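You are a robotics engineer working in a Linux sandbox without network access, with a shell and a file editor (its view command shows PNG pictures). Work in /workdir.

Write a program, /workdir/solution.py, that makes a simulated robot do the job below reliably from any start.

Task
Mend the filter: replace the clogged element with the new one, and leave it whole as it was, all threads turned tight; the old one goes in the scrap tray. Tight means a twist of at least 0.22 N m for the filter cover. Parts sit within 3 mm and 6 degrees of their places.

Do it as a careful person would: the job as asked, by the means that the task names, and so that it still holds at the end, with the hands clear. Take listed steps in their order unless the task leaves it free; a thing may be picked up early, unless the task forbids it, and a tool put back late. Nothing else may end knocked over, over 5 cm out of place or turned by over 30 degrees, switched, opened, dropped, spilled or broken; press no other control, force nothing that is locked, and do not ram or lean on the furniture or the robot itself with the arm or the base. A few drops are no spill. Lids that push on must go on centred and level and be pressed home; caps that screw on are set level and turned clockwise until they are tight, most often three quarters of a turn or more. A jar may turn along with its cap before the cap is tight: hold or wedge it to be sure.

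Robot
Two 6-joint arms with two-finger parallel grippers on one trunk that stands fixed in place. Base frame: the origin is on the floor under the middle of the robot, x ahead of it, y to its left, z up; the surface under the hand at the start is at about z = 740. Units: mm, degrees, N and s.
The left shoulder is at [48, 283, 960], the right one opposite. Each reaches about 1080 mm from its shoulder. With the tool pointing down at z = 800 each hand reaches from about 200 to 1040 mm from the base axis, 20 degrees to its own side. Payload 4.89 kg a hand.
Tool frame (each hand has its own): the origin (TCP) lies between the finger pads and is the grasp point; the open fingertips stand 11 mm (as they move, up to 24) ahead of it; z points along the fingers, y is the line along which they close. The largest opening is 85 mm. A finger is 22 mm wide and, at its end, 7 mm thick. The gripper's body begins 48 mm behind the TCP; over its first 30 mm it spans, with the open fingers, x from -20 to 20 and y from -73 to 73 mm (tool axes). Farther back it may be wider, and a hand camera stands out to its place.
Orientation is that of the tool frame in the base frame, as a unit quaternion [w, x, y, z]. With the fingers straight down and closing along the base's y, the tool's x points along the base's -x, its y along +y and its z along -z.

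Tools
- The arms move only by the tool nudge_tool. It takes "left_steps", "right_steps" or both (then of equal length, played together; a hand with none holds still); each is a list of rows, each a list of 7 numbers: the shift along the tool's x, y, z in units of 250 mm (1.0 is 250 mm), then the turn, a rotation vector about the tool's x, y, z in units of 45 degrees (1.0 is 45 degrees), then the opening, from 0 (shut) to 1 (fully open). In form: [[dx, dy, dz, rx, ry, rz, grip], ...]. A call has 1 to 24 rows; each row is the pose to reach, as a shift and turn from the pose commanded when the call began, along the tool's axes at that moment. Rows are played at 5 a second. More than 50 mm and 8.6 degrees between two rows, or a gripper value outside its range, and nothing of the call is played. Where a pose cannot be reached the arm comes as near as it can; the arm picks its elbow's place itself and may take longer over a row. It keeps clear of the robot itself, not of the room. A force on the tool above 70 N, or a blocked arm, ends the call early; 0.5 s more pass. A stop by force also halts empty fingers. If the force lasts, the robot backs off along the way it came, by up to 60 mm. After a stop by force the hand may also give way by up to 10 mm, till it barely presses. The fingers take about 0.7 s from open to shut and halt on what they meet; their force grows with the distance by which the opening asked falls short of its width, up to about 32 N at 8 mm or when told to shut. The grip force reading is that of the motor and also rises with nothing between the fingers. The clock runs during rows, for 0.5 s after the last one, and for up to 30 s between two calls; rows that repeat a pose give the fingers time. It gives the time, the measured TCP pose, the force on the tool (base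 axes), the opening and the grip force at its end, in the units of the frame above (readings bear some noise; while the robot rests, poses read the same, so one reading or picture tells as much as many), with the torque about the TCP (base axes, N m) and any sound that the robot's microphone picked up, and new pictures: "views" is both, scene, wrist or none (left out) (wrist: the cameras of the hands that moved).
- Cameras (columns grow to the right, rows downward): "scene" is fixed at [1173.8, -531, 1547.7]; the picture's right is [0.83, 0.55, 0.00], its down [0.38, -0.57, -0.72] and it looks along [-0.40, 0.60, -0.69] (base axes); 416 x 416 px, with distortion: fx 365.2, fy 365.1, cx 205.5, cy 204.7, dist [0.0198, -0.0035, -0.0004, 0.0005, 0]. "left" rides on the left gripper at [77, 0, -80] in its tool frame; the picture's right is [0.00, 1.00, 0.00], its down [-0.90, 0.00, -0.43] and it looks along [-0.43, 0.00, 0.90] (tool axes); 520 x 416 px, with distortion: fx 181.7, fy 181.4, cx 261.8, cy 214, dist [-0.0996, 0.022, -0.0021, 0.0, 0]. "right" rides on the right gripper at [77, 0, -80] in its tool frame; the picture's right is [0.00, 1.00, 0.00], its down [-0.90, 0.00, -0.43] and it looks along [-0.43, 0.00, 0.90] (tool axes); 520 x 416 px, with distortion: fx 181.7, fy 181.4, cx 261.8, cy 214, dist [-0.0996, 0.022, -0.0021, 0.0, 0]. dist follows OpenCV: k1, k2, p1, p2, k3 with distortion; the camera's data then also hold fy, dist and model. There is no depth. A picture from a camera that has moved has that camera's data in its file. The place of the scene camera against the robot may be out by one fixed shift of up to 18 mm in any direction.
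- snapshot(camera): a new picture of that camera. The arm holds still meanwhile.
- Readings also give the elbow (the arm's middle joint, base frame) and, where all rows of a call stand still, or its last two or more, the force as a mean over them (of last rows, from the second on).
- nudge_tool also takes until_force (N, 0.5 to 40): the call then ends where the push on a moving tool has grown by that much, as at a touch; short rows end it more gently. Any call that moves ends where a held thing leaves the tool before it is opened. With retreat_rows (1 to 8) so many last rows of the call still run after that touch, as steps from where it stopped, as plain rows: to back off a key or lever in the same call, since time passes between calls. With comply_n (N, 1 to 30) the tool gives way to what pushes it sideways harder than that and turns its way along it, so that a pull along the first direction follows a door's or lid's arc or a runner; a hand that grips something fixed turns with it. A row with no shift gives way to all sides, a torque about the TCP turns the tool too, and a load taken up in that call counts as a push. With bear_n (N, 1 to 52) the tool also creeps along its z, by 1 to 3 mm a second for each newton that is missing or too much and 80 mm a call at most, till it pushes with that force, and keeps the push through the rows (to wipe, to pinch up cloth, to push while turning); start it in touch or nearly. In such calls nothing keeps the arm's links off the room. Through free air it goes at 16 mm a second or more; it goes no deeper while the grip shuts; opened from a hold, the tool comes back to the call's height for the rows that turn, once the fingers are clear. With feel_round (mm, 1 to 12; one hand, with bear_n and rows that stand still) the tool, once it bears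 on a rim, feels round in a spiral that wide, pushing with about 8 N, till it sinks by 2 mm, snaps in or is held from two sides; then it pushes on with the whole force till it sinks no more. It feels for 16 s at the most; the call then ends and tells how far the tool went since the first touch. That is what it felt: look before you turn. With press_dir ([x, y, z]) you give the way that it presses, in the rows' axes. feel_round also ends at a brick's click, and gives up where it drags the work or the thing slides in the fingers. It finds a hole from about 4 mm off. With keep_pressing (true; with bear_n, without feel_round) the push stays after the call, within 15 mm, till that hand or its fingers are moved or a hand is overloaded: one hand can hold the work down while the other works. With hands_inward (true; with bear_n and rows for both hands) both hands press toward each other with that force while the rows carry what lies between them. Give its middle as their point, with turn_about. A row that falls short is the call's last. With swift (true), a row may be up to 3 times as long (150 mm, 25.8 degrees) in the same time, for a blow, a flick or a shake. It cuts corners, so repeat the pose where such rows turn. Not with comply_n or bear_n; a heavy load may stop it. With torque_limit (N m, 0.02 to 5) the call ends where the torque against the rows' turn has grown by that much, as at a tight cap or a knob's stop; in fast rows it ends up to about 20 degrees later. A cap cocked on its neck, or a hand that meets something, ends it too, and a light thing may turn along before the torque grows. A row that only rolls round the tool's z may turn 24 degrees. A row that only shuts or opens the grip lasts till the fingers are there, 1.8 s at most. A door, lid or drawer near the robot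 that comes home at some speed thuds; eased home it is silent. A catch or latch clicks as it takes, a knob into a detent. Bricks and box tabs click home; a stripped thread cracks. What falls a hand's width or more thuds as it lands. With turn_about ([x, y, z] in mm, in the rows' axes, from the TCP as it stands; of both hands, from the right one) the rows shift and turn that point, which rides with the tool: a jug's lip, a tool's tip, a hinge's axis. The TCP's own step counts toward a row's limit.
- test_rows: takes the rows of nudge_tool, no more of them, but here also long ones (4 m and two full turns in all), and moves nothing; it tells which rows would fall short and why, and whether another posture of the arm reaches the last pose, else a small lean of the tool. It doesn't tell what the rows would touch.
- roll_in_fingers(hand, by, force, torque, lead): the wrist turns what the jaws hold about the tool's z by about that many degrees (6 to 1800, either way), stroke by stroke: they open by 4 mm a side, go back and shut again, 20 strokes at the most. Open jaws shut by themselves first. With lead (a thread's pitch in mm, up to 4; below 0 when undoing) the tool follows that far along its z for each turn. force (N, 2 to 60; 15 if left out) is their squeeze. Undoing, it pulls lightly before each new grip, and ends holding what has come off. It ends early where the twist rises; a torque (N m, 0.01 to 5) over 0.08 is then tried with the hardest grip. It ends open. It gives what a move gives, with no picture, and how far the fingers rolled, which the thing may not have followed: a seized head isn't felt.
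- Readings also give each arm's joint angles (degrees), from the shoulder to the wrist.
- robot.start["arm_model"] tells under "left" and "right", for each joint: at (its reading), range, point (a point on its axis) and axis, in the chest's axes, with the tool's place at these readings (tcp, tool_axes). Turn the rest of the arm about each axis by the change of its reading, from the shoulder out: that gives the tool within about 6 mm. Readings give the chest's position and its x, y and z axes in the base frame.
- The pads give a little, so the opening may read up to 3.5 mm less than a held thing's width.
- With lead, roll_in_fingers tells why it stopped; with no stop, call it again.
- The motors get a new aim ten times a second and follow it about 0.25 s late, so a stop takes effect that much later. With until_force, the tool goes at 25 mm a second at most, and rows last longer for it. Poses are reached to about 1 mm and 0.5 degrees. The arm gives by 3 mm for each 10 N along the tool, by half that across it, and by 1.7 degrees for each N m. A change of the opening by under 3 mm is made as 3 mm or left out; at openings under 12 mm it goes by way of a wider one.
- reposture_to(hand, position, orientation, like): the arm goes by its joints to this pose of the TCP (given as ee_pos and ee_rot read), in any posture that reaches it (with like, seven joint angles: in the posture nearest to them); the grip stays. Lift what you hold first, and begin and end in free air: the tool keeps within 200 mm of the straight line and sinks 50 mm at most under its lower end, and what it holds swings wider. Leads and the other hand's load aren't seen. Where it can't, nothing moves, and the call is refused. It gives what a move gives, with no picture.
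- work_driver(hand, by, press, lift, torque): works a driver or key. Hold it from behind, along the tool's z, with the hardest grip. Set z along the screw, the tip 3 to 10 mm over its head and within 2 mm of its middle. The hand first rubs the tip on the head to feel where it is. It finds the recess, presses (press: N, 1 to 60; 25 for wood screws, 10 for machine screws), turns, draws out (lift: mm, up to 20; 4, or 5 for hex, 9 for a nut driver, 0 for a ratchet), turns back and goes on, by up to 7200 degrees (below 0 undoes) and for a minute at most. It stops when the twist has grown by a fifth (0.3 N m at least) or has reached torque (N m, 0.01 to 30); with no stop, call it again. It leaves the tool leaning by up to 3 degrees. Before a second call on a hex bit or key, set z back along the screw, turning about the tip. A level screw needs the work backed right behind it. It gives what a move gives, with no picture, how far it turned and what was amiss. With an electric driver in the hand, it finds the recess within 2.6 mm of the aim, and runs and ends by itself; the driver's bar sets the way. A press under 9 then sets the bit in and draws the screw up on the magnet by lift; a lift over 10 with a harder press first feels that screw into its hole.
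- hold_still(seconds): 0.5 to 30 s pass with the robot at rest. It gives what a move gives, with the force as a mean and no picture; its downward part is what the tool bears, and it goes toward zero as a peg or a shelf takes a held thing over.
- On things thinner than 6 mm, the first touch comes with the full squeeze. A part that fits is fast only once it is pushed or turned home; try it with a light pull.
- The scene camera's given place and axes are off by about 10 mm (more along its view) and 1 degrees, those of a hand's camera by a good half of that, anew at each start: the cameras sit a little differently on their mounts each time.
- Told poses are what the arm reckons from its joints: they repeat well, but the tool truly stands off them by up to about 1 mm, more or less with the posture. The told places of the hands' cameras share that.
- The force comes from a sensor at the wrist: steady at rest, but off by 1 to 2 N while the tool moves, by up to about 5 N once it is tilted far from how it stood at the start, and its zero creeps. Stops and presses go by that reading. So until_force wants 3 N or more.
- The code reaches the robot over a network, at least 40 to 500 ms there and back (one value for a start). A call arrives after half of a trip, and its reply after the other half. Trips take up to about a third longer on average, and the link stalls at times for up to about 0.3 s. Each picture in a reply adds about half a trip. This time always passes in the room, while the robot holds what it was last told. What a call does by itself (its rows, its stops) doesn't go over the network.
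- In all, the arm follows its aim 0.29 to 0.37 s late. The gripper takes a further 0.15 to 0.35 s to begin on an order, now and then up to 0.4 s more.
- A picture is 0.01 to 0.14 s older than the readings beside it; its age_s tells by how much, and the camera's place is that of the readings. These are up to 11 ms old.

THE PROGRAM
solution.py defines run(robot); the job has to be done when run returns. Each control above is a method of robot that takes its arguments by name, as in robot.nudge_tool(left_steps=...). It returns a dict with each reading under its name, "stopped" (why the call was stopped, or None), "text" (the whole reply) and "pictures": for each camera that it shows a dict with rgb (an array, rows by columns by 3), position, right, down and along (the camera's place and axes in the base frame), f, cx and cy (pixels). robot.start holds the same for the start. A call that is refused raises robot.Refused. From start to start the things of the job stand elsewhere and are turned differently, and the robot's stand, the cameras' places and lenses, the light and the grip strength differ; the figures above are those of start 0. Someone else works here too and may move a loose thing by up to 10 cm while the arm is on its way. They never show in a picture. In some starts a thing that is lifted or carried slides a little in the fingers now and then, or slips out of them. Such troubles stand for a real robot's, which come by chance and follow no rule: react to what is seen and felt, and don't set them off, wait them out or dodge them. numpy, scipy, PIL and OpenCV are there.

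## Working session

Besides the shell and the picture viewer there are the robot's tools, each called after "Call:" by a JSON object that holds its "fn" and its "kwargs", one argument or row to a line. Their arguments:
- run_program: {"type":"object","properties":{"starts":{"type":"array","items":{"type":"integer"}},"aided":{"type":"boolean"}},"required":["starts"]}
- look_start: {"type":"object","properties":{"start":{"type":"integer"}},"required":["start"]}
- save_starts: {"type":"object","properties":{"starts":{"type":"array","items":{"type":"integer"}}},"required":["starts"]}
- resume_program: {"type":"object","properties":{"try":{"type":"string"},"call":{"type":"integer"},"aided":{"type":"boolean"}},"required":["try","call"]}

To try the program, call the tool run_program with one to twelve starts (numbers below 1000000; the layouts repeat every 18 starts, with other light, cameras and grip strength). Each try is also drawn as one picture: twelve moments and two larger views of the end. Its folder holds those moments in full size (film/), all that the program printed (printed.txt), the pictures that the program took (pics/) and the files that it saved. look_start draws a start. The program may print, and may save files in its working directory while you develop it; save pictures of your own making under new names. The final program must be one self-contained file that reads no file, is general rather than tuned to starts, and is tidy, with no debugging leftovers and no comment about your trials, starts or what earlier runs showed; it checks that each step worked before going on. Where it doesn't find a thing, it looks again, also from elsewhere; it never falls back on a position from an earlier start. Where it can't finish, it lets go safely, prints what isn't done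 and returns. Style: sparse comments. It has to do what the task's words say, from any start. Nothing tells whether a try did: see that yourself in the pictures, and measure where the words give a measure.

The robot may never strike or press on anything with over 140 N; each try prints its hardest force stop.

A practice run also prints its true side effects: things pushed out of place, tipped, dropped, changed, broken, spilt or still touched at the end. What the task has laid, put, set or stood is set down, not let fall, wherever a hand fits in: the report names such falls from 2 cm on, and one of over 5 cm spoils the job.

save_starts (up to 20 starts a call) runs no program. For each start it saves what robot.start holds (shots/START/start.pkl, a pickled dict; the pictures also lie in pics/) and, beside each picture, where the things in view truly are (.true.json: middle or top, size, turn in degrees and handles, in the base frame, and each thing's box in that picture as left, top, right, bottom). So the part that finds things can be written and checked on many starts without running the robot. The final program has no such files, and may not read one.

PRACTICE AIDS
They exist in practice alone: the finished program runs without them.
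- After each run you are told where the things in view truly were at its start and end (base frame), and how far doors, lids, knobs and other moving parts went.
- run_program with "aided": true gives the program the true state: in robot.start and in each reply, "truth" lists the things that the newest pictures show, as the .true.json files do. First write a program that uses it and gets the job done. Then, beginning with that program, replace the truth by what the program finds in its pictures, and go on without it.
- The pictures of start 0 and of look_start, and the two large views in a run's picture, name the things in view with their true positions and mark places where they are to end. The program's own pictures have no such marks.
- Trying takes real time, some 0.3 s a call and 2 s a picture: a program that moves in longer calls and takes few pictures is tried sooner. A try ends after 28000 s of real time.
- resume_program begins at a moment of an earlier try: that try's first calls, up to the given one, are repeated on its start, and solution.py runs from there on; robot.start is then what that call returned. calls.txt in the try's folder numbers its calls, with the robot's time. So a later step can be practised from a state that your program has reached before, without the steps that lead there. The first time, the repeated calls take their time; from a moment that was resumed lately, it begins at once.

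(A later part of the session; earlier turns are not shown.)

```bash
cd /workdir && cat dev/src/00_head.py dev/src/10_parts.py dev/src/20_arm.py dev/src/30_hand.py
```

```text
"""Replace the element of the return filter: cover, valve with spring and old element out; new element, valve, spring and cover in."""
import contextlib
import itertools

import cv2
import numpy as np
from scipy.spatial.transform import Rotation

TABLE = 740.0
UP = np.array([0.0, 0.0, 1.0])
SIDES = ('left', 'right')
CAMERA = np.array([77.0, 0.0, -80.0])


class Failed(Exception):
    """The job cannot go on."""


class Astray(Failed):
    """Things are out of sight or out of reach."""

    def __init__(self, names, why):
        super().__init__(f'{why} the ' + ' and the '.join(names))
        self.names = names


class Bumped(Exception):
    """A move did not arrive."""


class NoWay(Bumped):
    """A move was not begun."""


class Changed(Exception):
    """Something is not where the step was planned for."""


class Dropped(Exception):
    """The held thing left the fingers."""


def wrap(deg):
    return (deg + 180.0) % 360.0 - 180.0


def heading(v):
    return np.degrees(np.arctan2(v[..., 1], v[..., 0]))


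def direction(yaw, tilt=90.0):
    yaw, tilt = np.broadcast_arrays(np.radians(yaw), np.radians(tilt))
    return np.stack([np.cos(yaw) * np.sin(tilt), np.sin(yaw) * np.sin(tilt), np.cos(tilt)], -1)


def unit(v):
    return v / np.maximum(np.linalg.norm(v, axis=-1, keepdims=True), 1e-9)


def at(xy, z):
    return np.array([xy[0], xy[1], z], float)


def tool_axes(pose):
    """A pose is (x, y, z, yaw, lean): the jaws close level, and a positive lean points the fingers away from the camera."""
    yaw, lean = pose[..., 3], pose[..., 4]
    return np.stack([direction(yaw, 270.0 - lean), direction(yaw + 90.0), direction(yaw, 180.0 - lean)], -1)


def tip_reach(width):
    return np.sqrt(57.05 ** 2 - (width / 2 - 5.0) ** 2) - 32.5


# ---------------------------------------------------------------- the things

def combined(a, b):
    return np.hypot(np.maximum(a, 0), np.maximum(b, 0)) + np.minimum(np.maximum(a, b), 0)


class Can:
    """A cylinder along z."""

    def __init__(self, radius, low, high, look, x=0.0, y=0.0):
        self.radius, self.low, self.high, self.look, self.xy = radius, low, high, look, np.array([x, y], float)
        self.corners = np.array([at(self.xy + radius * direction(a)[:2], z) for a in range(0, 360, 30)
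                                 for z in np.linspace(low, high, 2 + int((high - low) / 20))])

    def gap(self, p):
        radial = np.hypot(p[..., 0] - self.xy[0], p[..., 1] - self.xy[1])
        return combined(radial - self.radius, np.maximum(self.low - p[..., 2], p[..., 2] - self.high))

    def span(self, eye, rays):
        """Where rays enter and leave it."""
        x, y = eye[..., 0] - self.xy[0], eye[..., 1] - self.xy[1]
        a, b = rays[..., 0] ** 2 + rays[..., 1] ** 2 + 1e-12, rays[..., 0] * x + rays[..., 1] * y
        root = np.sqrt(np.maximum(b * b - a * (x * x + y * y - self.radius ** 2), 0))
        low, high = ((z - eye[..., 2]) / (rays[..., 2] + 1e-12) for z in (self.low, self.high))
        return np.maximum((-b - root) / a, np.minimum(low, high)), np.minimum((root - b) / a, np.maximum(low, high))

    def edges(self, eye):
        """Points on its outline as seen from the eye, and the way that the outline runs there."""
        turn = np.linspace(0, 360, int(np.clip(4 * self.radius, 20, 96)), endpoint=False)
        rel = eye[:2] - self.xy
        grazing = heading(rel) + np.array([-1, 1]) * np.degrees(np.arccos(min(self.radius / (np.hypot(*rel) + 1e-6), 1)))
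        rises = np.arange(self.low + 2.5, self.high - 2, 2.5)
        points = [self.radius * direction(turn) + at(self.xy, z) for z in (self.low, self.high)]
        points += [self.radius * direction(a) + at(self.xy, 0) + np.outer(rises, UP) for a in grazing]
        return np.vstack(points), np.vstack([direction(turn + 90)] * 2 + [np.tile(UP, (2 * len(rises), 1))])


class Prism:
    """A convex, anticlockwise profile in y and z, drawn out along x."""

    def __init__(self, profile, low, high, look):
        self.profile, self.low, self.high, self.look = np.array(profile, float), low, high, look
        self.sides = np.roll(self.profile, -1, 0) - self.profile
        self.corners = np.array([(x, y, z) for x in (low, high) for y, z in self.profile])
        self.normals = np.array([(0, z, -y) for y, z in unit(self.sides)] + [(-1, 0, 0), (1, 0, 0)])
        self.offsets = (self.corners @ self.normals.T).max(0)

    def gap(self, p):
        rel = p[..., None, 1:] - self.profile
        along = np.clip((rel * self.sides).sum(-1) / (self.sides ** 2).sum(-1), 0, 1)
        flat = np.linalg.norm(rel - along[..., None] * self.sides, axis=-1).min(-1)
        inside = (p @ self.normals[:-2].T < self.offsets[:-2]).all(-1)
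        return combined(np.where(inside, -flat, flat), np.maximum(self.low - p[..., 0], p[..., 0] - self.high))

    def span(self, eye, rays):
        near, far = -np.inf, np.inf
        for normal, offset in zip(self.normals, self.offsets):
            slope = rays @ normal + 1e-12
            depth = (offset - eye @ normal) / slope
            near, far = np.where(slope < 0, np.maximum(near, depth), near), np.where(slope > 0, np.minimum(far, depth), far)
        return near, far

    def edges(self, eye):
        ends = self.corners.reshape(2, -1, 3)
        points, runs = [], []
        for a, b in zip(np.vstack([*ends, ends[0]]), np.vstack([*np.roll(ends, 1, 1), ends[1]])):
            length = np.linalg.norm(b - a)
            steps = np.arange(6.0, length - 5, max(4.0, length / 50))
            points.append(a + np.outer(steps, unit(b - a)))
            runs.append(np.tile(unit(b - a), (len(steps), 1)))
        return np.vstack(points), np.vstack(runs)


def block(x, y, z, look):
    return Prism([(y[0], z[0]), (y[1], z[0]), (y[1], z[1]), (y[0], z[1])], *x, look)


def walls(x, y, top, look):
    return [block(*span, (0, top), look) for span in (((-x, x), (-y, 2 - y)), ((-x, x), (y - 2, y)), ((-x, 2 - x), (-y, y)), ((x - 2, x), (-y, y)))]


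class Thing:
    """Solids in a frame of their own. The first so many have sharp outlines."""

    def __init__(self, solids, sharp=None):
        self.solids, self.sharp = solids, solids[:sharp]
        self.corners = np.vstack([solid.corners for solid in solids])
        self.low, self.high = self.corners.min(0), self.corners.max(0)
        self.size = np.linalg.norm(self.corners, axis=1).max()

    def gap(self, points):
        gap = np.linalg.norm(np.maximum(np.maximum(self.low - points, points - self.high), 0), axis=-1)
        near = gap < 95
        gap[near] = np.min([solid.gap(points[near]) for solid in self.solids], 0)
        return gap

    def cast(self, eye, rays):
        """How far each ray goes, and the look of what it meets."""
        depth, look = np.full(rays.shape[:-1], np.inf), np.zeros(rays.shape[:-1], int)
        for solid in self.solids:
            near, far = solid.span(eye, rays)
            first = (near < far) & (far > 0) & (near < depth)
            depth[first], look[first] = near[first], LOOK[solid.look]
        return depth, look


class Part(Thing):
    """A round part of the filter, with its middle at the origin."""

    def __init__(self, solids, width, grip, depth, seat, floor, mouth, catches, rests):
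        super().__init__(solids)
        self.width, self.loose = width, min(85.0, width + 18.0)    # the jaws' opening on it, and when they let it go
        self.grip, self.depth = grip, depth    # the point of its axis that is held, and how far the fingertips pass it
        self.seat = seat      # heights over the table in the whole filter: of its middle,
        self.floor = floor    # of what the fingers must keep over,
        self.mouth = mouth    # and of what its foot must clear on the way in and out
        self.catches = catches    # how far over its place it stops on an edge if it comes in off centre
        self.rests = rests        # tilts at which it lies still
        self.half, self.radius = round(self.high[2]), self.high[0]

    def height(self, tilt):
        """Of its middle over what it rests on."""
        cos, sin = np.cos(np.radians(tilt)), np.abs(np.sin(np.radians(tilt)))
        return np.max([can.radius * sin - z * cos for can in self.solids for z in (can.low, can.high)], axis=0)


def element(pleats):
    solids = [Can(19.5, -40, -37, 'steel'), Can(18.8, -37, 37, pleats), Can(19.5, 37, 40, 'steel'), Can(8.5, -40.1, 40.1, pleats)]
    return Part(solids, 39, 29, 11, 66, 84, 81.5, (55.5, 12), (0, 90))


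PARTS = {
    'cover': Part([Can(29.5, -37, 35, 'black'), Can(27.7, 35, 37, 'black'), Can(26, -37.1, -36, 'hole')],
                  58, 14, 14, 114, 75, 138, (4.5,), (0, 90, 180)),
    'valve': Part([Can(7.5, -13, -5, 'blue'), Can(15.5, -5, 5, 'blue'), Can(7, 5, 13, 'brass')],
                  31, 0, 9, 111, 107.5, 106, (6.5,), (0, 42, 90, 142, 180)),
    'spring': Part([Can(10.5, -11, 11, 'wire'), Can(7, -11.1, 11.1, 'any')], 21, 1, 7, 127, 118, 124, (7.5,), (0, 90)),
    'old element': element('sludge'),
    'new element': element('paper'),
}
THREAD, PITCH = 6.0, 2.0    # the cover's seat is where its thread begins
TRAY, TRAY_FLOOR = np.array([75.0, 55.0, 32.0]), 4.0
THINGS = dict(
    PARTS,
    laden=Thing(PARTS['valve'].solids + [Can(10.5, 5, 27, 'wire')]),    # the valve with the spring on it
    filter=Thing([block((-85, 85), (-60, 60), (0, 6.5), 'red')]
                 + [Can(8.9, 6.5, 8, 'steel', x, y) for x in (-72, 72) for y in (-47, 47)]
                 + [Can(7, 8, 12.3, 'steel', x, y) for x in (-72, 72) for y in (-47, 47)]
                 + [block((-50, 50), (-33, 33), (6.5, 13), 'steel'), Can(30, 13, 71, 'steel'), Can(25, 71, 81.5, 'steel'),
                    Can(21, 81, 81.6, 'any'), block((-12, 12), (25, 40), (37, 61), 'steel'),
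                    block((-12, 12), (40, 48), (37, 61), 'brass'), block((-10, 10), (48, 61), (39, 59), 'red')], sharp=9),
    tray=Thing(walls(74.8, 54.8, 32, 'metal') + walls(75, 55, 31.8, 'any') + [block((-73, 73), (-53, 53), (0, TRAY_FLOOR), 'metal')],
               sharp=4),
    leaflet=Thing([Prism([(0, 0), (193, 0), (134, 265)], -210, 210, 'print')]),
)


class Pose:
    """Where a thing is: its origin, its z axis and the heading of its x axis. May hold many at once."""

    def __init__(self, centre, axis=UP, yaw=0.0):
        self.centre, self.yaw, axis = np.array(centre, float), np.array(yaw, float), unit(np.array(axis, float))
        side = unit(np.cross(axis, direction(self.yaw)) + 1e-7 * direction(self.yaw + 90))
        self.frame = np.stack([np.cross(side, axis), side, np.broadcast_to(axis, side.shape)], -1)

    @property
    def axis(self):
        return self.frame[..., 2]

    @property
    def tilt(self):
        return np.degrees(np.arccos(np.clip(self.axis[..., 2], -1, 1)))

    def local(self, points):
        rel = points - self.centre
        return (rel[..., None, :] @ self.frame)[..., 0, :] if self.frame.ndim > 2 else rel @ self.frame

    def world(self, points):
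        return points @ self.frame.T + self.centre

    def moved(self, shift, turn=(0.0, 0.0, 0.0)):
        pose = Pose(self.centre + shift, UP, self.yaw + turn[2])
        pose.frame = cv2.Rodrigues(np.radians(turn))[0] @ self.frame
        return pose


def riding(valve):
    """The spring's pose on the valve."""
    return valve.moved((PARTS['spring'].seat - PARTS['valve'].seat) * valve.axis)


class Room(dict):
    """What is known to stand on the table: poses by name."""

    def seat(self, name, over=0.0):
        return Pose(self['filter'].centre + (PARTS[name].seat + over) * UP)

    def on_filter(self, name):
        rel = self[name].centre - self['filter'].centre
        return np.hypot(*rel[:2]) < 25 and rel[2] > 55

    def in_place(self, name):
        """Whether a part is where it has to end."""
        if name == 'old element':
            inside = self['tray'].local(self[name].centre)
            return (np.abs(inside[:2]) < TRAY[:2] - 15).all() and inside[2] < TRAY_FLOOR + PARTS[name].half + 4
        miss = self[name].centre - self.seat(name, -THREAD * (name == 'cover')).centre
        return np.hypot(*miss[:2]) < 4 and abs(miss[2]) < 2.5 and self[name].tilt < 6

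    def riders(self, name):
        rides = name == 'valve' and {name, 'spring'} <= set(self) and np.linalg.norm(self['spring'].centre - riding(self[name]).centre) < 5
        return ('spring',) if rides and self[name].tilt < 20 else ()

    def put(self, name, pose):
        self.update({rider: riding(pose) for rider in self.riders(name)}, **{name: pose})

    def having(self, name, pose):
        room = Room(self)
        room.put(name, pose)
        return room

    def forget(self, name):
        for each in (*self.riders(name), name):
            self.pop(each, None)

    def without(self, *names):
        return Room({name: pose for name, pose in self.items() if name not in names})

    def ground(self, points):
        """Height of what lies under each point."""
        tops = np.column_stack([points[:, :2], np.full(len(points), TABLE + 400)])
        drops = [THINGS[name].cast(pose.local(tops), np.tile(-pose.frame[2], (len(tops), 1)))[0] for name, pose in self.items()
                 if name != 'leaflet']
        return TABLE + 400 - np.min(drops + [np.full(len(tops), 400.0)], 0)

    def gap(self, points, skip=()):
        """Distance from points to the nearest thing, the table itself aside."""
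        gaps = [THINGS[name].gap(pose.local(points)) - 4 * (name == 'leaflet') for name, pose in self.items() if name not in skip]
        return np.min(gaps + [np.full(points.shape[:-1], 999.0)], 0)

    def beyond_leaflet(self, points):
        return self['leaflet'].local(points)[..., 1] if 'leaflet' in self else np.zeros(points.shape[:-1])


# ---------------------------------------------------------------- reach and clearance

class Arm:
    """Closed-form kinematics of one arm, elbow up."""

    def __init__(self, start, side):
        model = start['arm_model'][side]
        point = np.array(model['point']) + start['chest position']
        across = np.array(model['axis'][1])
        self.base, self.range = point[0], np.array(model['range'])[[0, 1, 3, 4, 5, 6]]
        self.sign = 1.0 if side == 'right' else -1.0
        span = lambda i, j: np.linalg.norm(np.cross(point[j] - point[i], across))
        offset = lambda i: abs((point[i] - point[0]) @ across)
        self.upper, self.fore = span(1, 3), span(3, 4)
        self.shifts = offset(1), offset(4), offset(5)
        tcp = np.array(model['tcp']) + start['chest position']
        self.wrist = (tcp - point[5]) @ np.array(model['axis'][5]) * -self.sign
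        self.tool = abs((tcp - point[5]) @ np.array(model['axis'][6]))

    def solve(self, poses):
        """Joint angles, whether they are within reach, and the arm's corner points."""
        axes = tool_axes(poses)
        x, z = axes[..., 0], axes[..., 2]
        last = poses[:, :3] - self.tool * z
        rel = last - self.base
        swing = heading(rel) - self.sign * np.degrees(np.arcsin(np.clip(self.shifts[2] / np.hypot(rel[:, 0], rel[:, 1]), 0, 1)))
        out, inward = direction(swing), direction(swing + 90.0 * self.sign)
        link = unit(np.cross(z, inward)) * self.sign
        middle = last - self.wrist * link
        r, h = ((middle - self.base) * out).sum(1), middle[:, 2] - self.base[2]
        cosine = (r * r + h * h - self.upper ** 2 - self.fore ** 2) / (2 * self.upper * self.fore)
        bend = np.arccos(np.clip(cosine, -1, 1))
        lift = np.degrees(np.arctan2(r, h) - np.arctan2(self.fore * np.sin(bend), self.upper + self.fore * np.cos(bend)))
        pitch = np.degrees(np.arctan2((link * out).sum(1), link[:, 2]))
        tilt = np.degrees(np.arccos(np.clip((z * inward).sum(1), -1, 1)))
        roll = np.degrees(np.arctan2((np.cross(x, link) * z).sum(1), -(x * link).sum(1))) * self.sign
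        joints = np.stack([swing * self.sign, lift, np.degrees(bend), lift + np.degrees(bend) - pitch + 90.0, tilt, roll], 1)
        ok = ((joints > self.range[:, 0] + 4) & (joints < self.range[:, 1] - 4)).all(1)
        ok &= (joints[:, 2] > 14) & (np.abs(tilt - 90) < 65) & (r > 200)
        elbow = self.base + self.upper * direction(swing, lift)
        corners = [self.base + self.shifts[0] * inward, elbow + self.shifts[0] * inward, elbow + self.shifts[1] * inward,
                   middle - (self.shifts[2] - self.shifts[1]) * inward, middle, last, poses[:, :3] - 110.0 * z]
        return joints, ok, corners

    @staticmethod
    def balls(corners):
        points, radii = [], []
        for a, b, count, radius in zip(corners, corners[1:], (12, 4, 16, 5, 4, 5), (54, 60, 41, 44, 44, 42)):
            points.append(a[:, None] + np.linspace(0, 1, count)[:, None] * (b - a)[:, None])
            radii += [radius] * count
        return np.concatenate(points, 1), np.array(radii, float)


def gripper_balls(width):
    tip, balls = tip_reach(width), []
    for side in (-1, 1):
        balls += [(x, side * (width / 2 + 3.5), tip - 3.5 - back, 3.5) for x in (-7.5, 0, 7.5) for back in (0, 10, 20, 30)]
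        balls += [(x, side * (width / 2 + 10.5), tip - 13 - back, 5) for x in (-4, 4) for back in (0, 10, 20)]
        balls += [(0, side * (width / 2 + 13), tip - 46, 13), (0, side * max(45, width / 2 + 13), -64, 19), (0, side * 22, -72, 22)]
    balls += [(0, 0, -72, 22), (82, 0, -91, 27), (50, 0, -110, 18)]
    balls = np.array(balls, float)
    return balls[:, :3], balls[:, 3]


def clearance(arm, room, poses, width, load=(), skip=()):
    """For each pose: the room left round the arm and camera, and round the fingers and their load. Negative if out of reach."""
    poses = np.atleast_2d(poses)
    _, ok, corners = arm.solve(poses)
    arm_room, hand_room = np.full(len(poses), -99.0), np.full(len(poses), -99.0)
    if not ok.any():
        return arm_room, hand_room
    links, link_radii = arm.balls([c[ok] for c in corners])
    gaps = np.minimum(room.gap(links), links[..., 2] - TABLE)
    # Behind the leaflet's foot stand things that are not looked at: the links keep over them.
    behind = room.beyond_leaflet(links) > -20
    gaps = (np.where(behind, np.minimum(gaps, links[..., 2] - TABLE - 112), gaps) - link_radii).min(1)
    points, radii = gripper_balls(width)
    count = len(points)
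    for name, pose in load:
        skin = pose.world(PARTS[name].corners)
        points, radii = np.vstack([points, skin]), np.concatenate([radii, np.zeros(len(skin))])
    world = np.einsum('nij,kj->nki', tool_axes(poses[ok]), points) + poses[ok, None, :3]
    near = room.gap(world, skip) - radii
    bulky = np.flatnonzero(radii[:count] > 15)
    arm_room[ok] = np.minimum(gaps, np.minimum(near[:, bulky], world[:, bulky, 2] - TABLE - radii[bulky]).min(1) + 3)
    hand_room[ok] = near.min(1)
    return arm_room, hand_room


def densify(corners, step, turn=8.0):
    poses = [corners[0]]
    for a, b in zip(corners, corners[1:]):
        count = int(np.ceil(max(np.linalg.norm((b - a)[:3]) / step, np.linalg.norm((b - a)[3:]) / turn, 1e-6)))
        poses += list(a + (b - a) * np.linspace(0, 1, count + 1)[1:, None])
    return np.array(poses)


def raised(pose, by):
    return pose + np.array([0, 0, by, 0, 0])


def route(arm, room, start, goal, width, load=()):
    """Corners of a short way with room to spare, or None."""
    def length(way):
        steps = np.diff(way, axis=0)
        return np.linalg.norm(steps[:, :3], axis=1).sum() + 0.5 * np.abs(steps[:, 3:]).sum() + 20 * len(way)

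    low = max(start[2], goal[2])
    ways = [[start, goal]]
    for height in [low] + list(np.arange(low + 15, 1130, 20)):
        over_start, over_goal = raised(start, height - start[2]), raised(goal, height - goal[2])
        ways += [[start, over_start, goal], [start, over_goal, goal], [start, over_start, over_goal, goal]]
    rng = np.random.default_rng(0)
    for _ in range(500):
        vias = [start + (goal - start) * share + rng.normal(size=5) * [70, 70, 50, 10, 0] * rng.uniform(0.3, 1.6)
                for share in np.sort(rng.uniform(-0.1, 1.1, rng.integers(1, 3)))]
        for via in vias:
            via[2] = max(via[2], min(start[2], goal[2])) + rng.uniform(0, 60)
            via[4] *= rng.integers(0, 2)
        ways.append([start, *vias, goal])
    ends = np.array(clearance(arm, room, np.array([start, goal]), width, load))
    ways = sorted((np.array(way) for way in ways), key=length)
    for margins in ((22, 14), (10, 6)):
        for way in ways:
            poses = densify(way, 12.0, 6.0)
            joints, ok, _ = arm.solve(poses)
            if not ok[1:].all() or np.abs(np.diff(joints, axis=0)).max() > 40:
                continue
            # Near a tight end the margin only has to grow from what it is there.
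            rel = poses[:, None, :3] - [start[:3], goal[:3]]
            away = np.maximum(np.hypot(rel[..., 0], rel[..., 1]), np.abs(rel[..., 2]) - 45)
            need = np.minimum(np.array(margins)[:, None], (ends[:, None, :] - 0.5 + 0.15 * away).min(2))
            if (np.array(clearance(arm, room, poses, width, load)) >= need)[:, 1:].all():
                return way
    return None


# ---------------------------------------------------------------- moving a hand

class Hand:
    def __init__(self, job, side):
        self.job, self.side = job, side
        self.arm = Arm(job.robot.start, side)
        self.opening = 85.0
        self.load = []              # names of what it holds, with their poses in the hand
        self.mount = np.zeros(6)    # its camera's shift and turn from where it is told to be
        self.middles = []           # where held parts were seen along the line of the jaws
        self.home = np.array([470.0, -470.0 * self.arm.sign, 1120.0, 0.0, 0.0])

    def read(self, key):
        return np.array(self.job.reply[self.side + '_' + key], float)

    @property
    def axes(self):
        return Rotation.from_quat(np.roll(self.read('ee_rot'), -1)).as_matrix()

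    @property
    def pose(self):
        axes, joints = self.axes, self.read('joint angles')
        yaw, about = heading(axes[:, 1]) - 90.0, self.arm.sign * (joints[0] - joints[6])
        lean = np.degrees(np.arctan2(axes[:, 2] @ direction(yaw), -axes[2, 2]))
        return np.array([*self.read('ee_pos'), about + wrap(yaw - about), lean])

    @property
    def tool(self):
        return Pose(self.read('ee_pos'), self.axes[:, 2], heading(self.axes[:, 0]))

    @property
    def width(self):
        return float(self.read('width'))

    def facing(self, point):
        """The yaw that puts the wrist's roll in the middle of its range."""
        rel = np.asarray(point)[..., :2] - self.arm.base[:2]
        return heading(rel) - self.arm.sign * np.degrees(np.arcsin(np.minimum(self.arm.shifts[2] / np.linalg.norm(rel, axis=-1), 1)))

    def play(self, rows, **options):
        """Rows of (shift in mm, turn in degrees). Tells whether a touch or a twist ended them."""
        steps = [[float(v) for v in (*np.divide(row[:3], 250), *np.divide(row[3:], 45), self.opening / 85)] for row in rows]
        try:
            self.job.reply = self.job.robot.nudge_tool(**{self.side + '_steps': steps}, **options)
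        except self.job.robot.Refused as error:
            raise Failed(f'a move was refused ({error})')
        stop = self.job.reply['stopped'] or ''
        if self.load and ('left the tool' in stop or self.opening == 0 and self.width < PARTS[self.load[0][0]].width - 6):
            raise Dropped()
        if stop and 'asked' not in stop and 'left the tool' not in stop:
            raise Bumped(stop)
        return bool(stop)

    def follow(self, corners, step=40.0, **options):
        poses, last = [], self.pose
        for corner in corners:
            poses += [last] * bool(poses) + list(densify([last, corner], step)[1:])
            last = corner
        while poses:
            batch, poses = np.array(poses[:21]), poses[21:]
            axes = self.axes
            turns = Rotation.from_matrix(axes.T @ tool_axes(batch)).as_rotvec(degrees=True)
            if self.play(np.hstack([(batch[:, :3] - self.read('ee_pos')) @ axes, turns]), **options):
                return True
        return False

    def settle(self, pose):
        for _ in range(3):
            miss = np.abs(self.pose - pose)
            if np.hypot(*miss[:2]) < 0.4 and miss[2] < 0.7 and miss[3:].max() < 0.4:
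                return
            self.follow([pose])

    def go(self, goal):
        """To a pose, round whatever is in the way."""
        way = route(self.arm, self.job.room, self.pose, goal, self.width if self.load else self.opening, self.load)
        if way is None:
            raise NoWay(f'no free way for the {self.side} hand')
        self.follow(way[1:], 22.0 if self.load else 40.0)
        if 3 < np.abs(self.pose - goal).max() < 20:
            self.settle(goal)
        if np.abs(self.pose - goal).max() > 5:
            raise Bumped(f'the {self.side} hand fell short')

    def rise(self, by):
        self.follow([raised(np.append(self.pose[:4], round(self.pose[4])), by)], 15.0)

    def grip(self, opening):
        self.opening = opening
        if opening > 0:
            self.load = []
        self.play([np.zeros(6)])
        for _ in range(3):
            if (self.width > opening - 4) if opening else self.read('grasp_force') > 12:
                break
            self.play([np.zeros(6)] * 2)

    def roll(self, angle, advance=0.0, step=8.0, **options):
        count = int(np.ceil(abs(angle) / step))
        return self.play(np.linspace(0, 1, count + 1)[1:, None] * [0, 0, advance, 0, 0, angle], **options)

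    def feel(self):
        """Force and torque, averaged at rest."""
        self.job.reply = self.job.robot.hold_still(seconds=0.5)
        return self.read('mean force'), self.read('ft_torque')

    def sink(self, depth):
        """Creep down step by step. Tells whether nothing was felt in the way."""
        rest, end = self.feel()[0][2], self.pose[2] - depth
        for _ in range(int(2 * depth)):
            self.play([[*(-0.7 * self.axes[2]), 0, 0, 0]] * 3)
            if self.read('mean force')[2] - rest > 1.3:
                return False
            if self.pose[2] < end:
                break
        return True

    def in_hand(self, pose):
        return Pose(self.tool.local(pose.centre), pose.axis @ self.axes)

    def in_room(self, pose):
        return Pose(self.tool.world(pose.centre), self.axes @ pose.axis)

    def hold(self, name, pose, riders):
        self.load = [(name, pose)] + [(rider, riding(pose)) for rider in riders]
```

```bash
cd /workdir && cat dev/src/40_plan.py dev/src/45_view.py
```

```text
# ---------------------------------------------------------------- choosing grips

LEANS = np.array([0, 10, -10, 20, -20, 30, -30, 35, -40, -50, -55, -60], float)
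ROLLS = np.arange(-165.0, 166.0, 15.0)
STROKE = 18.0


class Goals:
    """Where a part may be set down: rows of (x, y, cost), on a ground, at a tilt, and perhaps with its axis heading one way."""

    def __init__(self, spots, ground=TABLE, tilt=0.0, headings=None, floor=None, lift=45.0):
        self.spots, self.ground, self.tilt, self.headings = np.reshape(spots, (-1, 3)), ground, tilt, headings
        self.floor, self.lift = ground + 2 if floor is None else floor, lift


class Move:
    """How a hand takes a part and where it sets it down. It hovers and lifts by so much over the pick."""

    def __init__(self, cost, hand, held, opening, pick, hover, lift, goals, spot, place):
        self.cost, self.hand, self.held, self.opening = cost, hand, held, opening
        self.pick, self.hover, self.lift = pick, hover, lift
        self.goals, self.spot, self.place = goals, spot, place


def holding(held, centres, yaws, lean):
    """Poses of the hand that put the middle of a held part at these centres."""
    poses = np.column_stack([centres, yaws, np.full(len(yaws), lean)])
    poses[:, :3] -= tool_axes(poses) @ held.centre
    return poses


def pitch(held):
    """How far a held part's axis is swung from pointing back along the fingers."""
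    return np.degrees(np.arctan2(held.axis[0], -held.axis[2]))


def grasp(part, tilt, lean, ends):
    """The part as it lies in the hand. Its tilt counts toward the hand's yaw; ends are (room under its middle, tilt, lean)."""
    angle = np.radians(-tilt - lean)
    axis, along = np.array([np.sin(angle), 0.0, -np.cos(angle)]), part.grip * np.cos(angle)
    depth = min([part.depth] + [(under + along * np.cos(np.radians(t)) - 11 * abs(np.sin(np.radians(l)))) / np.cos(np.radians(l))
                                for under, t, l in ends])
    return Pose((tip_reach(part.width) - depth) * UP - along * axis, axis) if depth > -1.5 else None


def comfort(hand, room, poses, height, width, load=(), skip=()):
    """Cost of the upright stretch over each pose: infinite where something is in the way."""
    rooms = np.full((2, len(poses)), 1e3)
    for share in (0.0, 1.0, 0.5):
        alive = (rooms[0] > 6) & (rooms[1] > 0.7)
        if alive.any():
            rooms[:, alive] = np.minimum(rooms[:, alive], clearance(hand.arm, room, raised(poses[alive], share * height), width, load, skip))
    cost = 4 * np.maximum(0, 30 - rooms[0]) + 4 * np.maximum(0, 14 - rooms[1]) + 0.15 * np.abs(poses[:, 3] - hand.facing(poses))
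    return np.where((rooms[0] > 6) & (rooms[1] > 0.7), cost, np.inf)


def placings(hand, room, name, held, goals, lean, skip, flip=False):
    """Spots among the goals, poses of the hand that set the held part there, and their costs."""
    part, spots = PARTS[name], goals.spots
    if goals.headings is None:
        spots = np.repeat(spots, len(ROLLS[1::2]), 0)
        yaws = hand.facing(spots) + np.tile(ROLLS[1::2], len(goals.spots))
    else:
        yaws = hand.facing(spots) + wrap(goals.headings + 180 * flip - hand.facing(spots))
    places = holding(held, np.column_stack([spots[:, :2], np.full(len(spots), goals.ground + part.height(goals.tilt))]), yaws, lean)
    return spots, places, spots[:, 2] + comfort(hand, room, raised(places, 1.5), max(goals.lift, 45.0), part.loose, [(name, held)], skip)


def plan_move(room, name, pose, goals, hands, leans, seated, riders, whim):
    """The easiest way for one hand to take a part and set it on one of the goals, or None. Whim blurs the costs, to try other ways."""
    part, best = PARTS[name], None
    plumb = min(pose.tilt, 180 - pose.tilt) < 4
    skip = (name, *riders)
    stack = skip + ('filter', *(n for n in PARTS if n in room and room.on_filter(n)))
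    under = pose.centre[2] - TABLE - part.floor if seated else part.height(pose.tilt) - 2
    top = pose.centre[2] + part.height(180 - pose.tilt) + 14 * len(riders)
    lift = max(TABLE + part.mouth + 5 - pose.centre[2] + part.height(pose.tilt) if seated else 0.0, 10.0)
    end_under = goals.ground + part.height(goals.tilt) - goals.floor
    for lean, hand, sign in itertools.product(leans, hands, (1,) if pose.tilt < 4 else (1, -1)):
        tilt = sign * (180.0 * round(pose.tilt / 180) if plumb else pose.tilt)
        for end_tilt in {goals.tilt, -goals.tilt}:
            end_lean = lean + tilt - end_tilt
            cost = 1.5 * (abs(lean) + abs(end_lean)) + 2 * (max(0, lean - 25) + max(0, end_lean - 25)) + 15 * hands.index(hand)
            if not LEANS.min() - 3 <= end_lean <= LEANS.max() + 3 or best and cost > best.cost:
                continue
            held = grasp(part, tilt, lean, [(under, tilt, lean), (end_under, end_tilt, end_lean)])
            if held is None:
                continue
            ahead = hand.facing(pose.centre)
            yaws = ahead + ROLLS if plumb else np.array([ahead + wrap(heading(sign * pose.axis) - ahead)])
            picks = holding(held, np.tile(pose.centre, (len(yaws), 1)), yaws, lean)
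            lowest = picks[0, 2] - tip_reach(part.width) * np.cos(np.radians(lean)) - 11 * abs(np.sin(np.radians(lean)))
            hover = max(top + 14 - lowest, lift)
            openings = (min(85.0, part.width + 26.0), part.width + 12.0)
            pick_costs = np.array([comfort(hand, room, picks, hover, opening, skip=stack if seated else skip) for opening in openings])
            pick_costs += [[0.0], [25.0]] + whim * (np.random.rand() + np.random.rand(*pick_costs.shape))
            if not np.isfinite(pick_costs).any():
                continue
            spots, places, place_cost = placings(hand, room, name, held, goals, end_lean, stack if goals.ground > TABLE + 20 else skip,
                                                 end_tilt < 0)
            place_cost += whim * np.random.rand(len(places))
            total = cost + pick_costs[..., None] + place_cost + 0.2 * np.abs(picks[:, None, 3] - places[:, 3])
            k, i, j = np.unravel_index(np.argmin(total), total.shape)
            if np.isfinite(total[k, i, j]) and (best is None or total[k, i, j] < best.cost):
                best = Move(total[k, i, j], hand, held, openings[k], picks[i], hover, lift, goals, spots[j], places[j])
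    return best


def plan_stroke(room, name, hands):
    """How the shut fingers can roll a part toward free room: the hand and its poses before and after, or None."""
    part, pose, found = PARTS[name], room[name], []
    ways = heading(pose.axis) + (np.array([90.0, 270.0]) if 20 < pose.tilt < 160 else np.arange(0.0, 360.0, 45.0))
    ahead = pose.centre + STROKE * direction(ways)
    way = ways[np.argmax(np.minimum(room.gap(ahead, (name,)), 50) - 0.2 * np.linalg.norm(ahead - room['filter'].centre, axis=1))]
    skin = pose.world(part.corners)
    top = at(skin[skin[:, 2] > skin[:, 2].max() - 0.3].mean(0), pose.centre[2] + part.height(180 - pose.tilt))
    for hand, lean in itertools.product(hands, LEANS):
        yaws = hand.facing(top) + wrap(way + np.arange(0.0, 360.0, 30.0) - hand.facing(top))
        edge = Pose([10.0 * np.sign(lean), 0.0, tip_reach(0.0)])
        starts, ends = (holding(edge, np.tile(top + by * direction(way), (len(yaws), 1)), yaws, lean) for by in (0.0, STROKE))
        costs = 1.5 * abs(lean) + sum(comfort(hand, room, poses, 35.0, 0.0, skip=(name,)) for poses in (starts, ends))
        found += [(cost, hand, start, end) for cost, start, end in zip(costs, starts, ends) if np.isfinite(cost)]
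    return min(found, key=lambda item: item[0])[1:] if found else None


def vantages(hand, room, point, distance, count, skip=(), lowest=TABLE):
    """The cost of so many free poses, turned well apart, that have a point in sight about this far ahead, and the poses."""
    back, lean, roll = np.array(list(itertools.product((0, 25, 60, 110, 180), (0, 15, -15, 30, -30, -45), ROLLS[1::2])), float).T
    poses = np.column_stack([np.tile(point, (len(roll), 1)), hand.facing(point) + roll, lean])
    axes = tool_axes(poses)
    poses[:, :3] -= axes[..., 2] * (distance + back[:, None])
    sight = point + np.linspace(0.1, 1, 30)[:, None] * (poses[:, :3] + axes @ CAMERA - point)[:, None]
    costs = back + 2 * np.abs(lean) + 0.1 * np.abs(roll) + 300 * (room.gap(sight, skip).min(1) < 0)
    costs[(np.min(clearance(hand.arm, room, poses, hand.opening), 0) < 15) | (poses[:, 2] < lowest)] = np.inf
    total, chosen = 0.0, []
    for _ in range(count):
        best = np.argmin(costs)
        total += min(costs[best], 1e4)
        if np.isfinite(costs[best]):
            chosen.append(poses[best])
        costs += 300 * np.maximum(0, 1 - np.abs(wrap(roll - roll[best])) / 110)
        costs[best] = np.inf
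    return total, chosen


# ---------------------------------------------------------------- pictures

# How each material looks beside the table's wood: redness, blueness and log brightness, then their spreads.
LOOKS = {
    'wood': ((0.02, -0.02, -0.2), (0.05, 0.07, 0.5)),
    'red': ((1.1, 0.07, -0.4), (0.3, 0.1, 0.45)),
    'blue': ((-0.36, 1.0, -0.1), (0.1, 0.25, 0.5)),
    'brass': ((0.1, -0.25, -0.2), (0.2, 0.2, 0.5)),
    'steel': ((-0.14, 0.29, 0.15), (0.08, 0.08, 0.45)),
    'metal': ((-0.18, 0.26, -0.15), (0.08, 0.11, 0.35)),
    'black': ((-0.12, 0.27, -0.65), (0.08, 0.1, 0.45)),
    'paper': ((0.03, -0.47, -0.65), (0.1, 0.14, 0.5)),
    'sludge': ((0.09, -0.05, -1.95), (0.11, 0.13, 0.4)),
    'hole': ((0.0, -0.05, -1.8), (0.15, 0.3, 0.55)),
    'wire': ((-0.12, 0.24, -0.25), (0.07, 0.1, 0.55)),
    'print': ((-0.14, 0.27, 0.65), (0.06, 0.06, 0.3)),
    'any': ((0.0, 0.1, -0.3), (0.4, 0.4, 1.0)),
}
LOOK = {name: index for index, name in enumerate(LOOKS)}


def gripper_shape(width):
    tip, half = tip_reach(width), width / 2
    solids = [block((-38, 38), (-42, 42), (-150, -62), 'any')]
    for side in (1, -1):
        for profile, thick in (([(half - 0.5, tip - 42), (half + 15, tip - 42), (half + 9, tip + 1.5), (half - 0.5, tip + 1.5)], 12.5),
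                               ([(5, -75), (76, -75), (76, -55), (half + 26, tip - 34), (half - 3, tip - 34)], 20)):
            solids.append(Prism((np.array(profile) * [side, 1])[::side], -thick, thick, 'any'))
    return Thing(solids)


class Top:
    """The table's top as a grid of 10 mm cells: where wood was seen, and how far in from its rim each cell is."""

    def __init__(self):
        self.cells = np.stack(np.meshgrid(np.arange(100.0, 1500, 10), np.arange(-1000.0, 1000, 10), TABLE, indexing='ij'), -1)[:, :, 0]
        self.wood = np.zeros(self.cells.shape[:2], np.uint8)
        self.inward = np.full(self.wood.shape, 1e3)

    def see(self, view):
        pixels = view.pixels(self.cells)
        wood = view.inside(pixels) & (sample(view.wood.astype(np.float32), pixels) > 0.5)
        self.wood |= cv2.medianBlur(wood.astype(np.uint8), 3)
        broad = cv2.morphologyEx(self.wood, cv2.MORPH_OPEN, np.ones((9, 9)))
        pieces = cv2.findContours(broad, cv2.RETR_EXTERNAL, cv2.CHAIN_APPROX_SIMPLE)[0]
        if pieces:
            hull = cv2.fillConvexPoly(np.zeros_like(self.wood), cv2.convexHull(max(pieces, key=cv2.contourArea)), 1)
            self.inward = 10 * cv2.distanceTransform(hull, cv2.DIST_L2, 3)

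    def cell(self, points):
        index = np.clip(np.round((points[..., :2] - self.cells[0, 0, :2]) / 10), 0, np.array(self.wood.shape) - 1).astype(int)
        return index[..., 0], index[..., 1]

    def holds(self, points, margin=0.0):
        return self.inward[self.cell(points)] > margin

    def bare(self, points):
        return (cv2.blur(self.wood.astype(np.float32), (7, 7))[self.cell(points)] > 0.85) & self.holds(points, 120)


class View:
    """A picture with its camera. The mount is the camera's shift and turn from where it is told to be."""

    def __init__(self, picture, mount, top, tool=None, width=85.0):
        self.picture, self.mount, self.top, self.tool, self.gripper = picture, mount, top, tool, gripper_shape(width)
        self.told = np.column_stack([picture[key] for key in ('right', 'down', 'along')])
        self.focal, self.middle = np.array([picture['f'], picture.get('fy', picture['f'])]), np.array([picture['cx'], picture['cy']])
        self.dist = np.array(picture.get('dist', np.zeros(5)), float)
        rgb = np.asarray(picture['rgb'], np.float32)
        self.shape = np.array(rgb.shape[1::-1])
        self.beside_wood = rgb / self.wood_colour(rgb)
        soft = cv2.GaussianBlur(self.beside_wood, (0, 0), 0.9)
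        level = soft.mean(2) + 0.06
        tints = (soft[..., ::2] - soft[..., 1:2]) / level[..., None]
        self.wood = (np.abs(tints).max(2) < 0.11) & (level > 0.42)
        wood = self.wood.astype(np.float32)
        light = (cv2.GaussianBlur(level * wood, (0, 0), 22) + 0.05) / (cv2.GaussianBlur(wood, (0, 0), 22) + 0.05)
        self.tones = np.dstack([tints, np.log(level / light)])

    def wood_colour(self, rgb):
        """The commonest of the browner colours where the view meets the middle of the table."""
        pixels = pixel_grid(self, (0, 0), self.shape * [1, 0.65], 3).reshape(-1, 2)
        rays = self.rays(pixels)
        places = self.eye + rays * (TABLE - self.eye[2]) / np.minimum(rays[:, 2:], -1e-3)
        middle = (np.abs(places[:, :2] - [780, 0]) < [350, 480]).all(1)
        colours = cv2.blur(rgb, (3, 3))[pixels[:, 1], pixels[:, 0]][middle | (middle.sum() < 1500)] + 1
        colours = colours[(colours[:, 0] < 2 * colours[:, 1]) & (colours[:, 1] > 0.5 * np.median(colours[:, 1]))]
        blue = colours[:, 2] / colours[:, 1]
        colours = colours[np.abs(blue - np.percentile(blue, 20)) < 0.06]
        return (np.median(colours / colours[:, 1:2], 0) * np.median(colours[:, 1])).astype(np.float32)

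    @property
    def eye(self):
        return self.picture['position'] + self.told @ self.mount[:3]

    @property
    def axes(self):
        return self.told @ cv2.Rodrigues(np.radians(self.mount[3:]))[0]

    def pixels(self, points):
        seen = (points - self.eye) @ self.axes
        flat = np.clip(seen[..., :2] / np.maximum(seen[..., 2:], 1e-3), -3, 3)
        k1, k2, p1, p2, k3 = self.dist
        r2 = (flat * flat).sum(-1, keepdims=True)
        bent = flat * (1 + r2 * (k1 + r2 * (k2 + r2 * k3)) + 2 * (flat @ [p2, p1])[..., None]) + r2 * [p2, p1]
        return bent * self.focal + self.middle

    def rays(self, pixels):
        lens = np.array([[self.focal[0], 0, self.middle[0]], [0, self.focal[1], self.middle[1]], [0, 0, 1]])
        flat = cv2.undistortPointsIter(np.reshape(pixels, (-1, 1, 2)).astype(float), lens, self.dist, None, None, (1, 20, 0))[:, 0]
        return unit(np.column_stack([flat, np.ones(len(flat))]) @ self.axes.T)

    def inside(self, pixels, margin=0):
        return ((pixels >= margin) & (pixels <= self.shape - 1 - margin)).all(-1)

    def behind(self, room, rays):
        """Depth and look of what the rays meet among the table, the known things and the gripper."""
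        depth = (TABLE - self.eye[2]) / np.minimum(rays[:, 2], -1e-3)
        look = np.where(self.top.holds(self.eye + rays * depth[:, None], 55), LOOK['wood'], LOOK['any'])
        shapes = [(THINGS[name], pose) for name, pose in room.items()] + [(self.gripper, self.tool)] * (self.tool is not None)
        for thing, pose in shapes:
            close = np.flatnonzero(np.linalg.norm(np.cross(rays, pose.centre - self.eye), axis=1) < thing.size)
            if len(close):
                near, its = thing.cast(pose.local(self.eye), rays[close] @ pose.frame)
                first = near < depth[close]
                depth[close[first]], look[close[first]] = near[first], its[first]
        return depth, look

    def gains(self, pixels, known):
        """For each pixel and look, from -1 to 1: how much better that look explains it than the known one."""
        means, spreads = np.array(list(LOOKS.values())).transpose(1, 0, 2)
        tones = self.tones[pixels[:, 1], pixels[:, 0], None]
        fits = np.maximum(-0.5 * (((tones - means) / spreads) ** 2).sum(2) - np.log(spreads).sum(1), -1.0)
        # Nothing counts in favour off the table, nor in front of the leaflet with its pictures of the parts.
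        gains = np.where(known[:, None] >= LOOK['print'], np.minimum(fits - fits.max(1, keepdims=True) + 2, 0),
                         fits - fits[np.arange(len(known)), known, None])
        return np.clip(gains / 3, -1, 1) * (np.arange(len(LOOKS)) != LOOK['any'])


def pixel_grid(view, low, high, step):
    low, high = np.maximum(low, 0), np.minimum(high, view.shape - 1)
    return np.stack(np.meshgrid(*(np.arange(a, b, step) for a, b in zip(low, high))), -1).round().astype(int)


def sample(image, pixels):
    grid = np.asarray(pixels, np.float32)
    return cv2.remap(image, grid[..., 0], grid[..., 1], cv2.INTER_LINEAR, borderMode=cv2.BORDER_REPLICATE)


def outline(view, room, name, reach):
    """Seen points of a thing's outline in its own frame, their normals in the picture, and where along these an edge lies."""
    pose = room[name]
    points, runs = (np.vstack(both) for both in zip(*(solid.edges(pose.local(view.eye)) for solid in THINGS[name].sharp)))
    world = pose.world(points)
    pixels = view.pixels(world)
    normals = unit((view.pixels(pose.world(points + 0.1 * runs)) - pixels)[:, ::-1] * [1, -1])
    distance = np.linalg.norm(world - view.eye, axis=1)
    seen = view.inside(pixels, reach + 2) & (view.behind(room, unit(world - view.eye))[0] > distance - 0.3)
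    if seen.sum() < 6:
        return np.zeros((0, 3)), np.zeros((0, 2)), np.zeros(0)
    points, pixels, normals, distance = points[seen], pixels[seen], normals[seen], distance[seen]
    # An edge is of use where the model has different looks on its two sides, and the fingers are on neither.
    (near_a, look_a), (near_b, look_b) = (view.behind(room, view.rays(pixels + side * normals)) for side in (-0.15, 0.15))
    useful = (look_a != look_b) & (look_a != LOOK['any']) & (look_b != LOOK['any'])
    steps = np.arange(-reach - 1, reach + 1.1, 0.25)
    lines = pixels[:, None] + steps[:, None] * normals[:, None]
    soft = cv2.GaussianBlur(view.beside_wood, (0, 0), 0.6)
    colours = np.mean([sample(soft, lines + side * normals[:, None, ::-1] * [1, -1]) for side in (-1, 0, 1)], 0)
    change = colours[:, 4:] - colours[:, :-4]
    change = np.linalg.norm(change - 0.7 * change.mean(2, keepdims=True), axis=2)
    steps = steps[2:-2]
    peaks = (change[:, 1:-1] >= change[:, :-2]) & (change[:, 1:-1] > change[:, 2:])
    best = 1 + np.argmax(peaks * change[:, 1:-1] * np.exp(-0.5 * (steps[1:-1] / (0.7 * reach)) ** 2), 1)
    a, b, c = (change[np.arange(len(best)), best + k] for k in (-1, 0, 1))
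    found = steps[best] + 0.25 * np.clip(0.5 * (a - c) / np.minimum(a - 2 * b + c, -1e-9), -1, 1)
    useful &= (b >= a) & (b >= c) & (b > 0.025)
    return points[useful], normals[useful], ((pixels * normals).sum(1) + found)[useful]


def fit_edges(views, room, names, apply, spreads, reaches=(5, 3, 2, 1.5)):
    """Find the values with which apply lays the things' outlines on the edges in the views. Gives them and the edges' misses."""
    values, spreads = np.zeros(len(spreads)), np.array(spreads, float)
    for reach in reaches:
        apply(values)
        found = [(view, name, *outline(view, room, name, reach)) for view in views for name in names]

        def misses(trial):
            apply(trial)
            return np.concatenate([(view.pixels(room[name].world(points)) * normals).sum(1) - edge
                                   for view, name, points, normals, edge in found])

        for _ in range(4):
            now = misses(values)
            slopes = np.column_stack([(misses(values + 1e-2 * step) - now) / 1e-2 for step in np.eye(len(values))])
            weighted = slopes.T / (1 + (now / (0.25 * reach)) ** 2)
            values = values - np.linalg.solve(weighted @ slopes + np.diag(4 / spreads ** 2), weighted @ now + 4 * values / spreads ** 2)
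    return values, misses(values)
```

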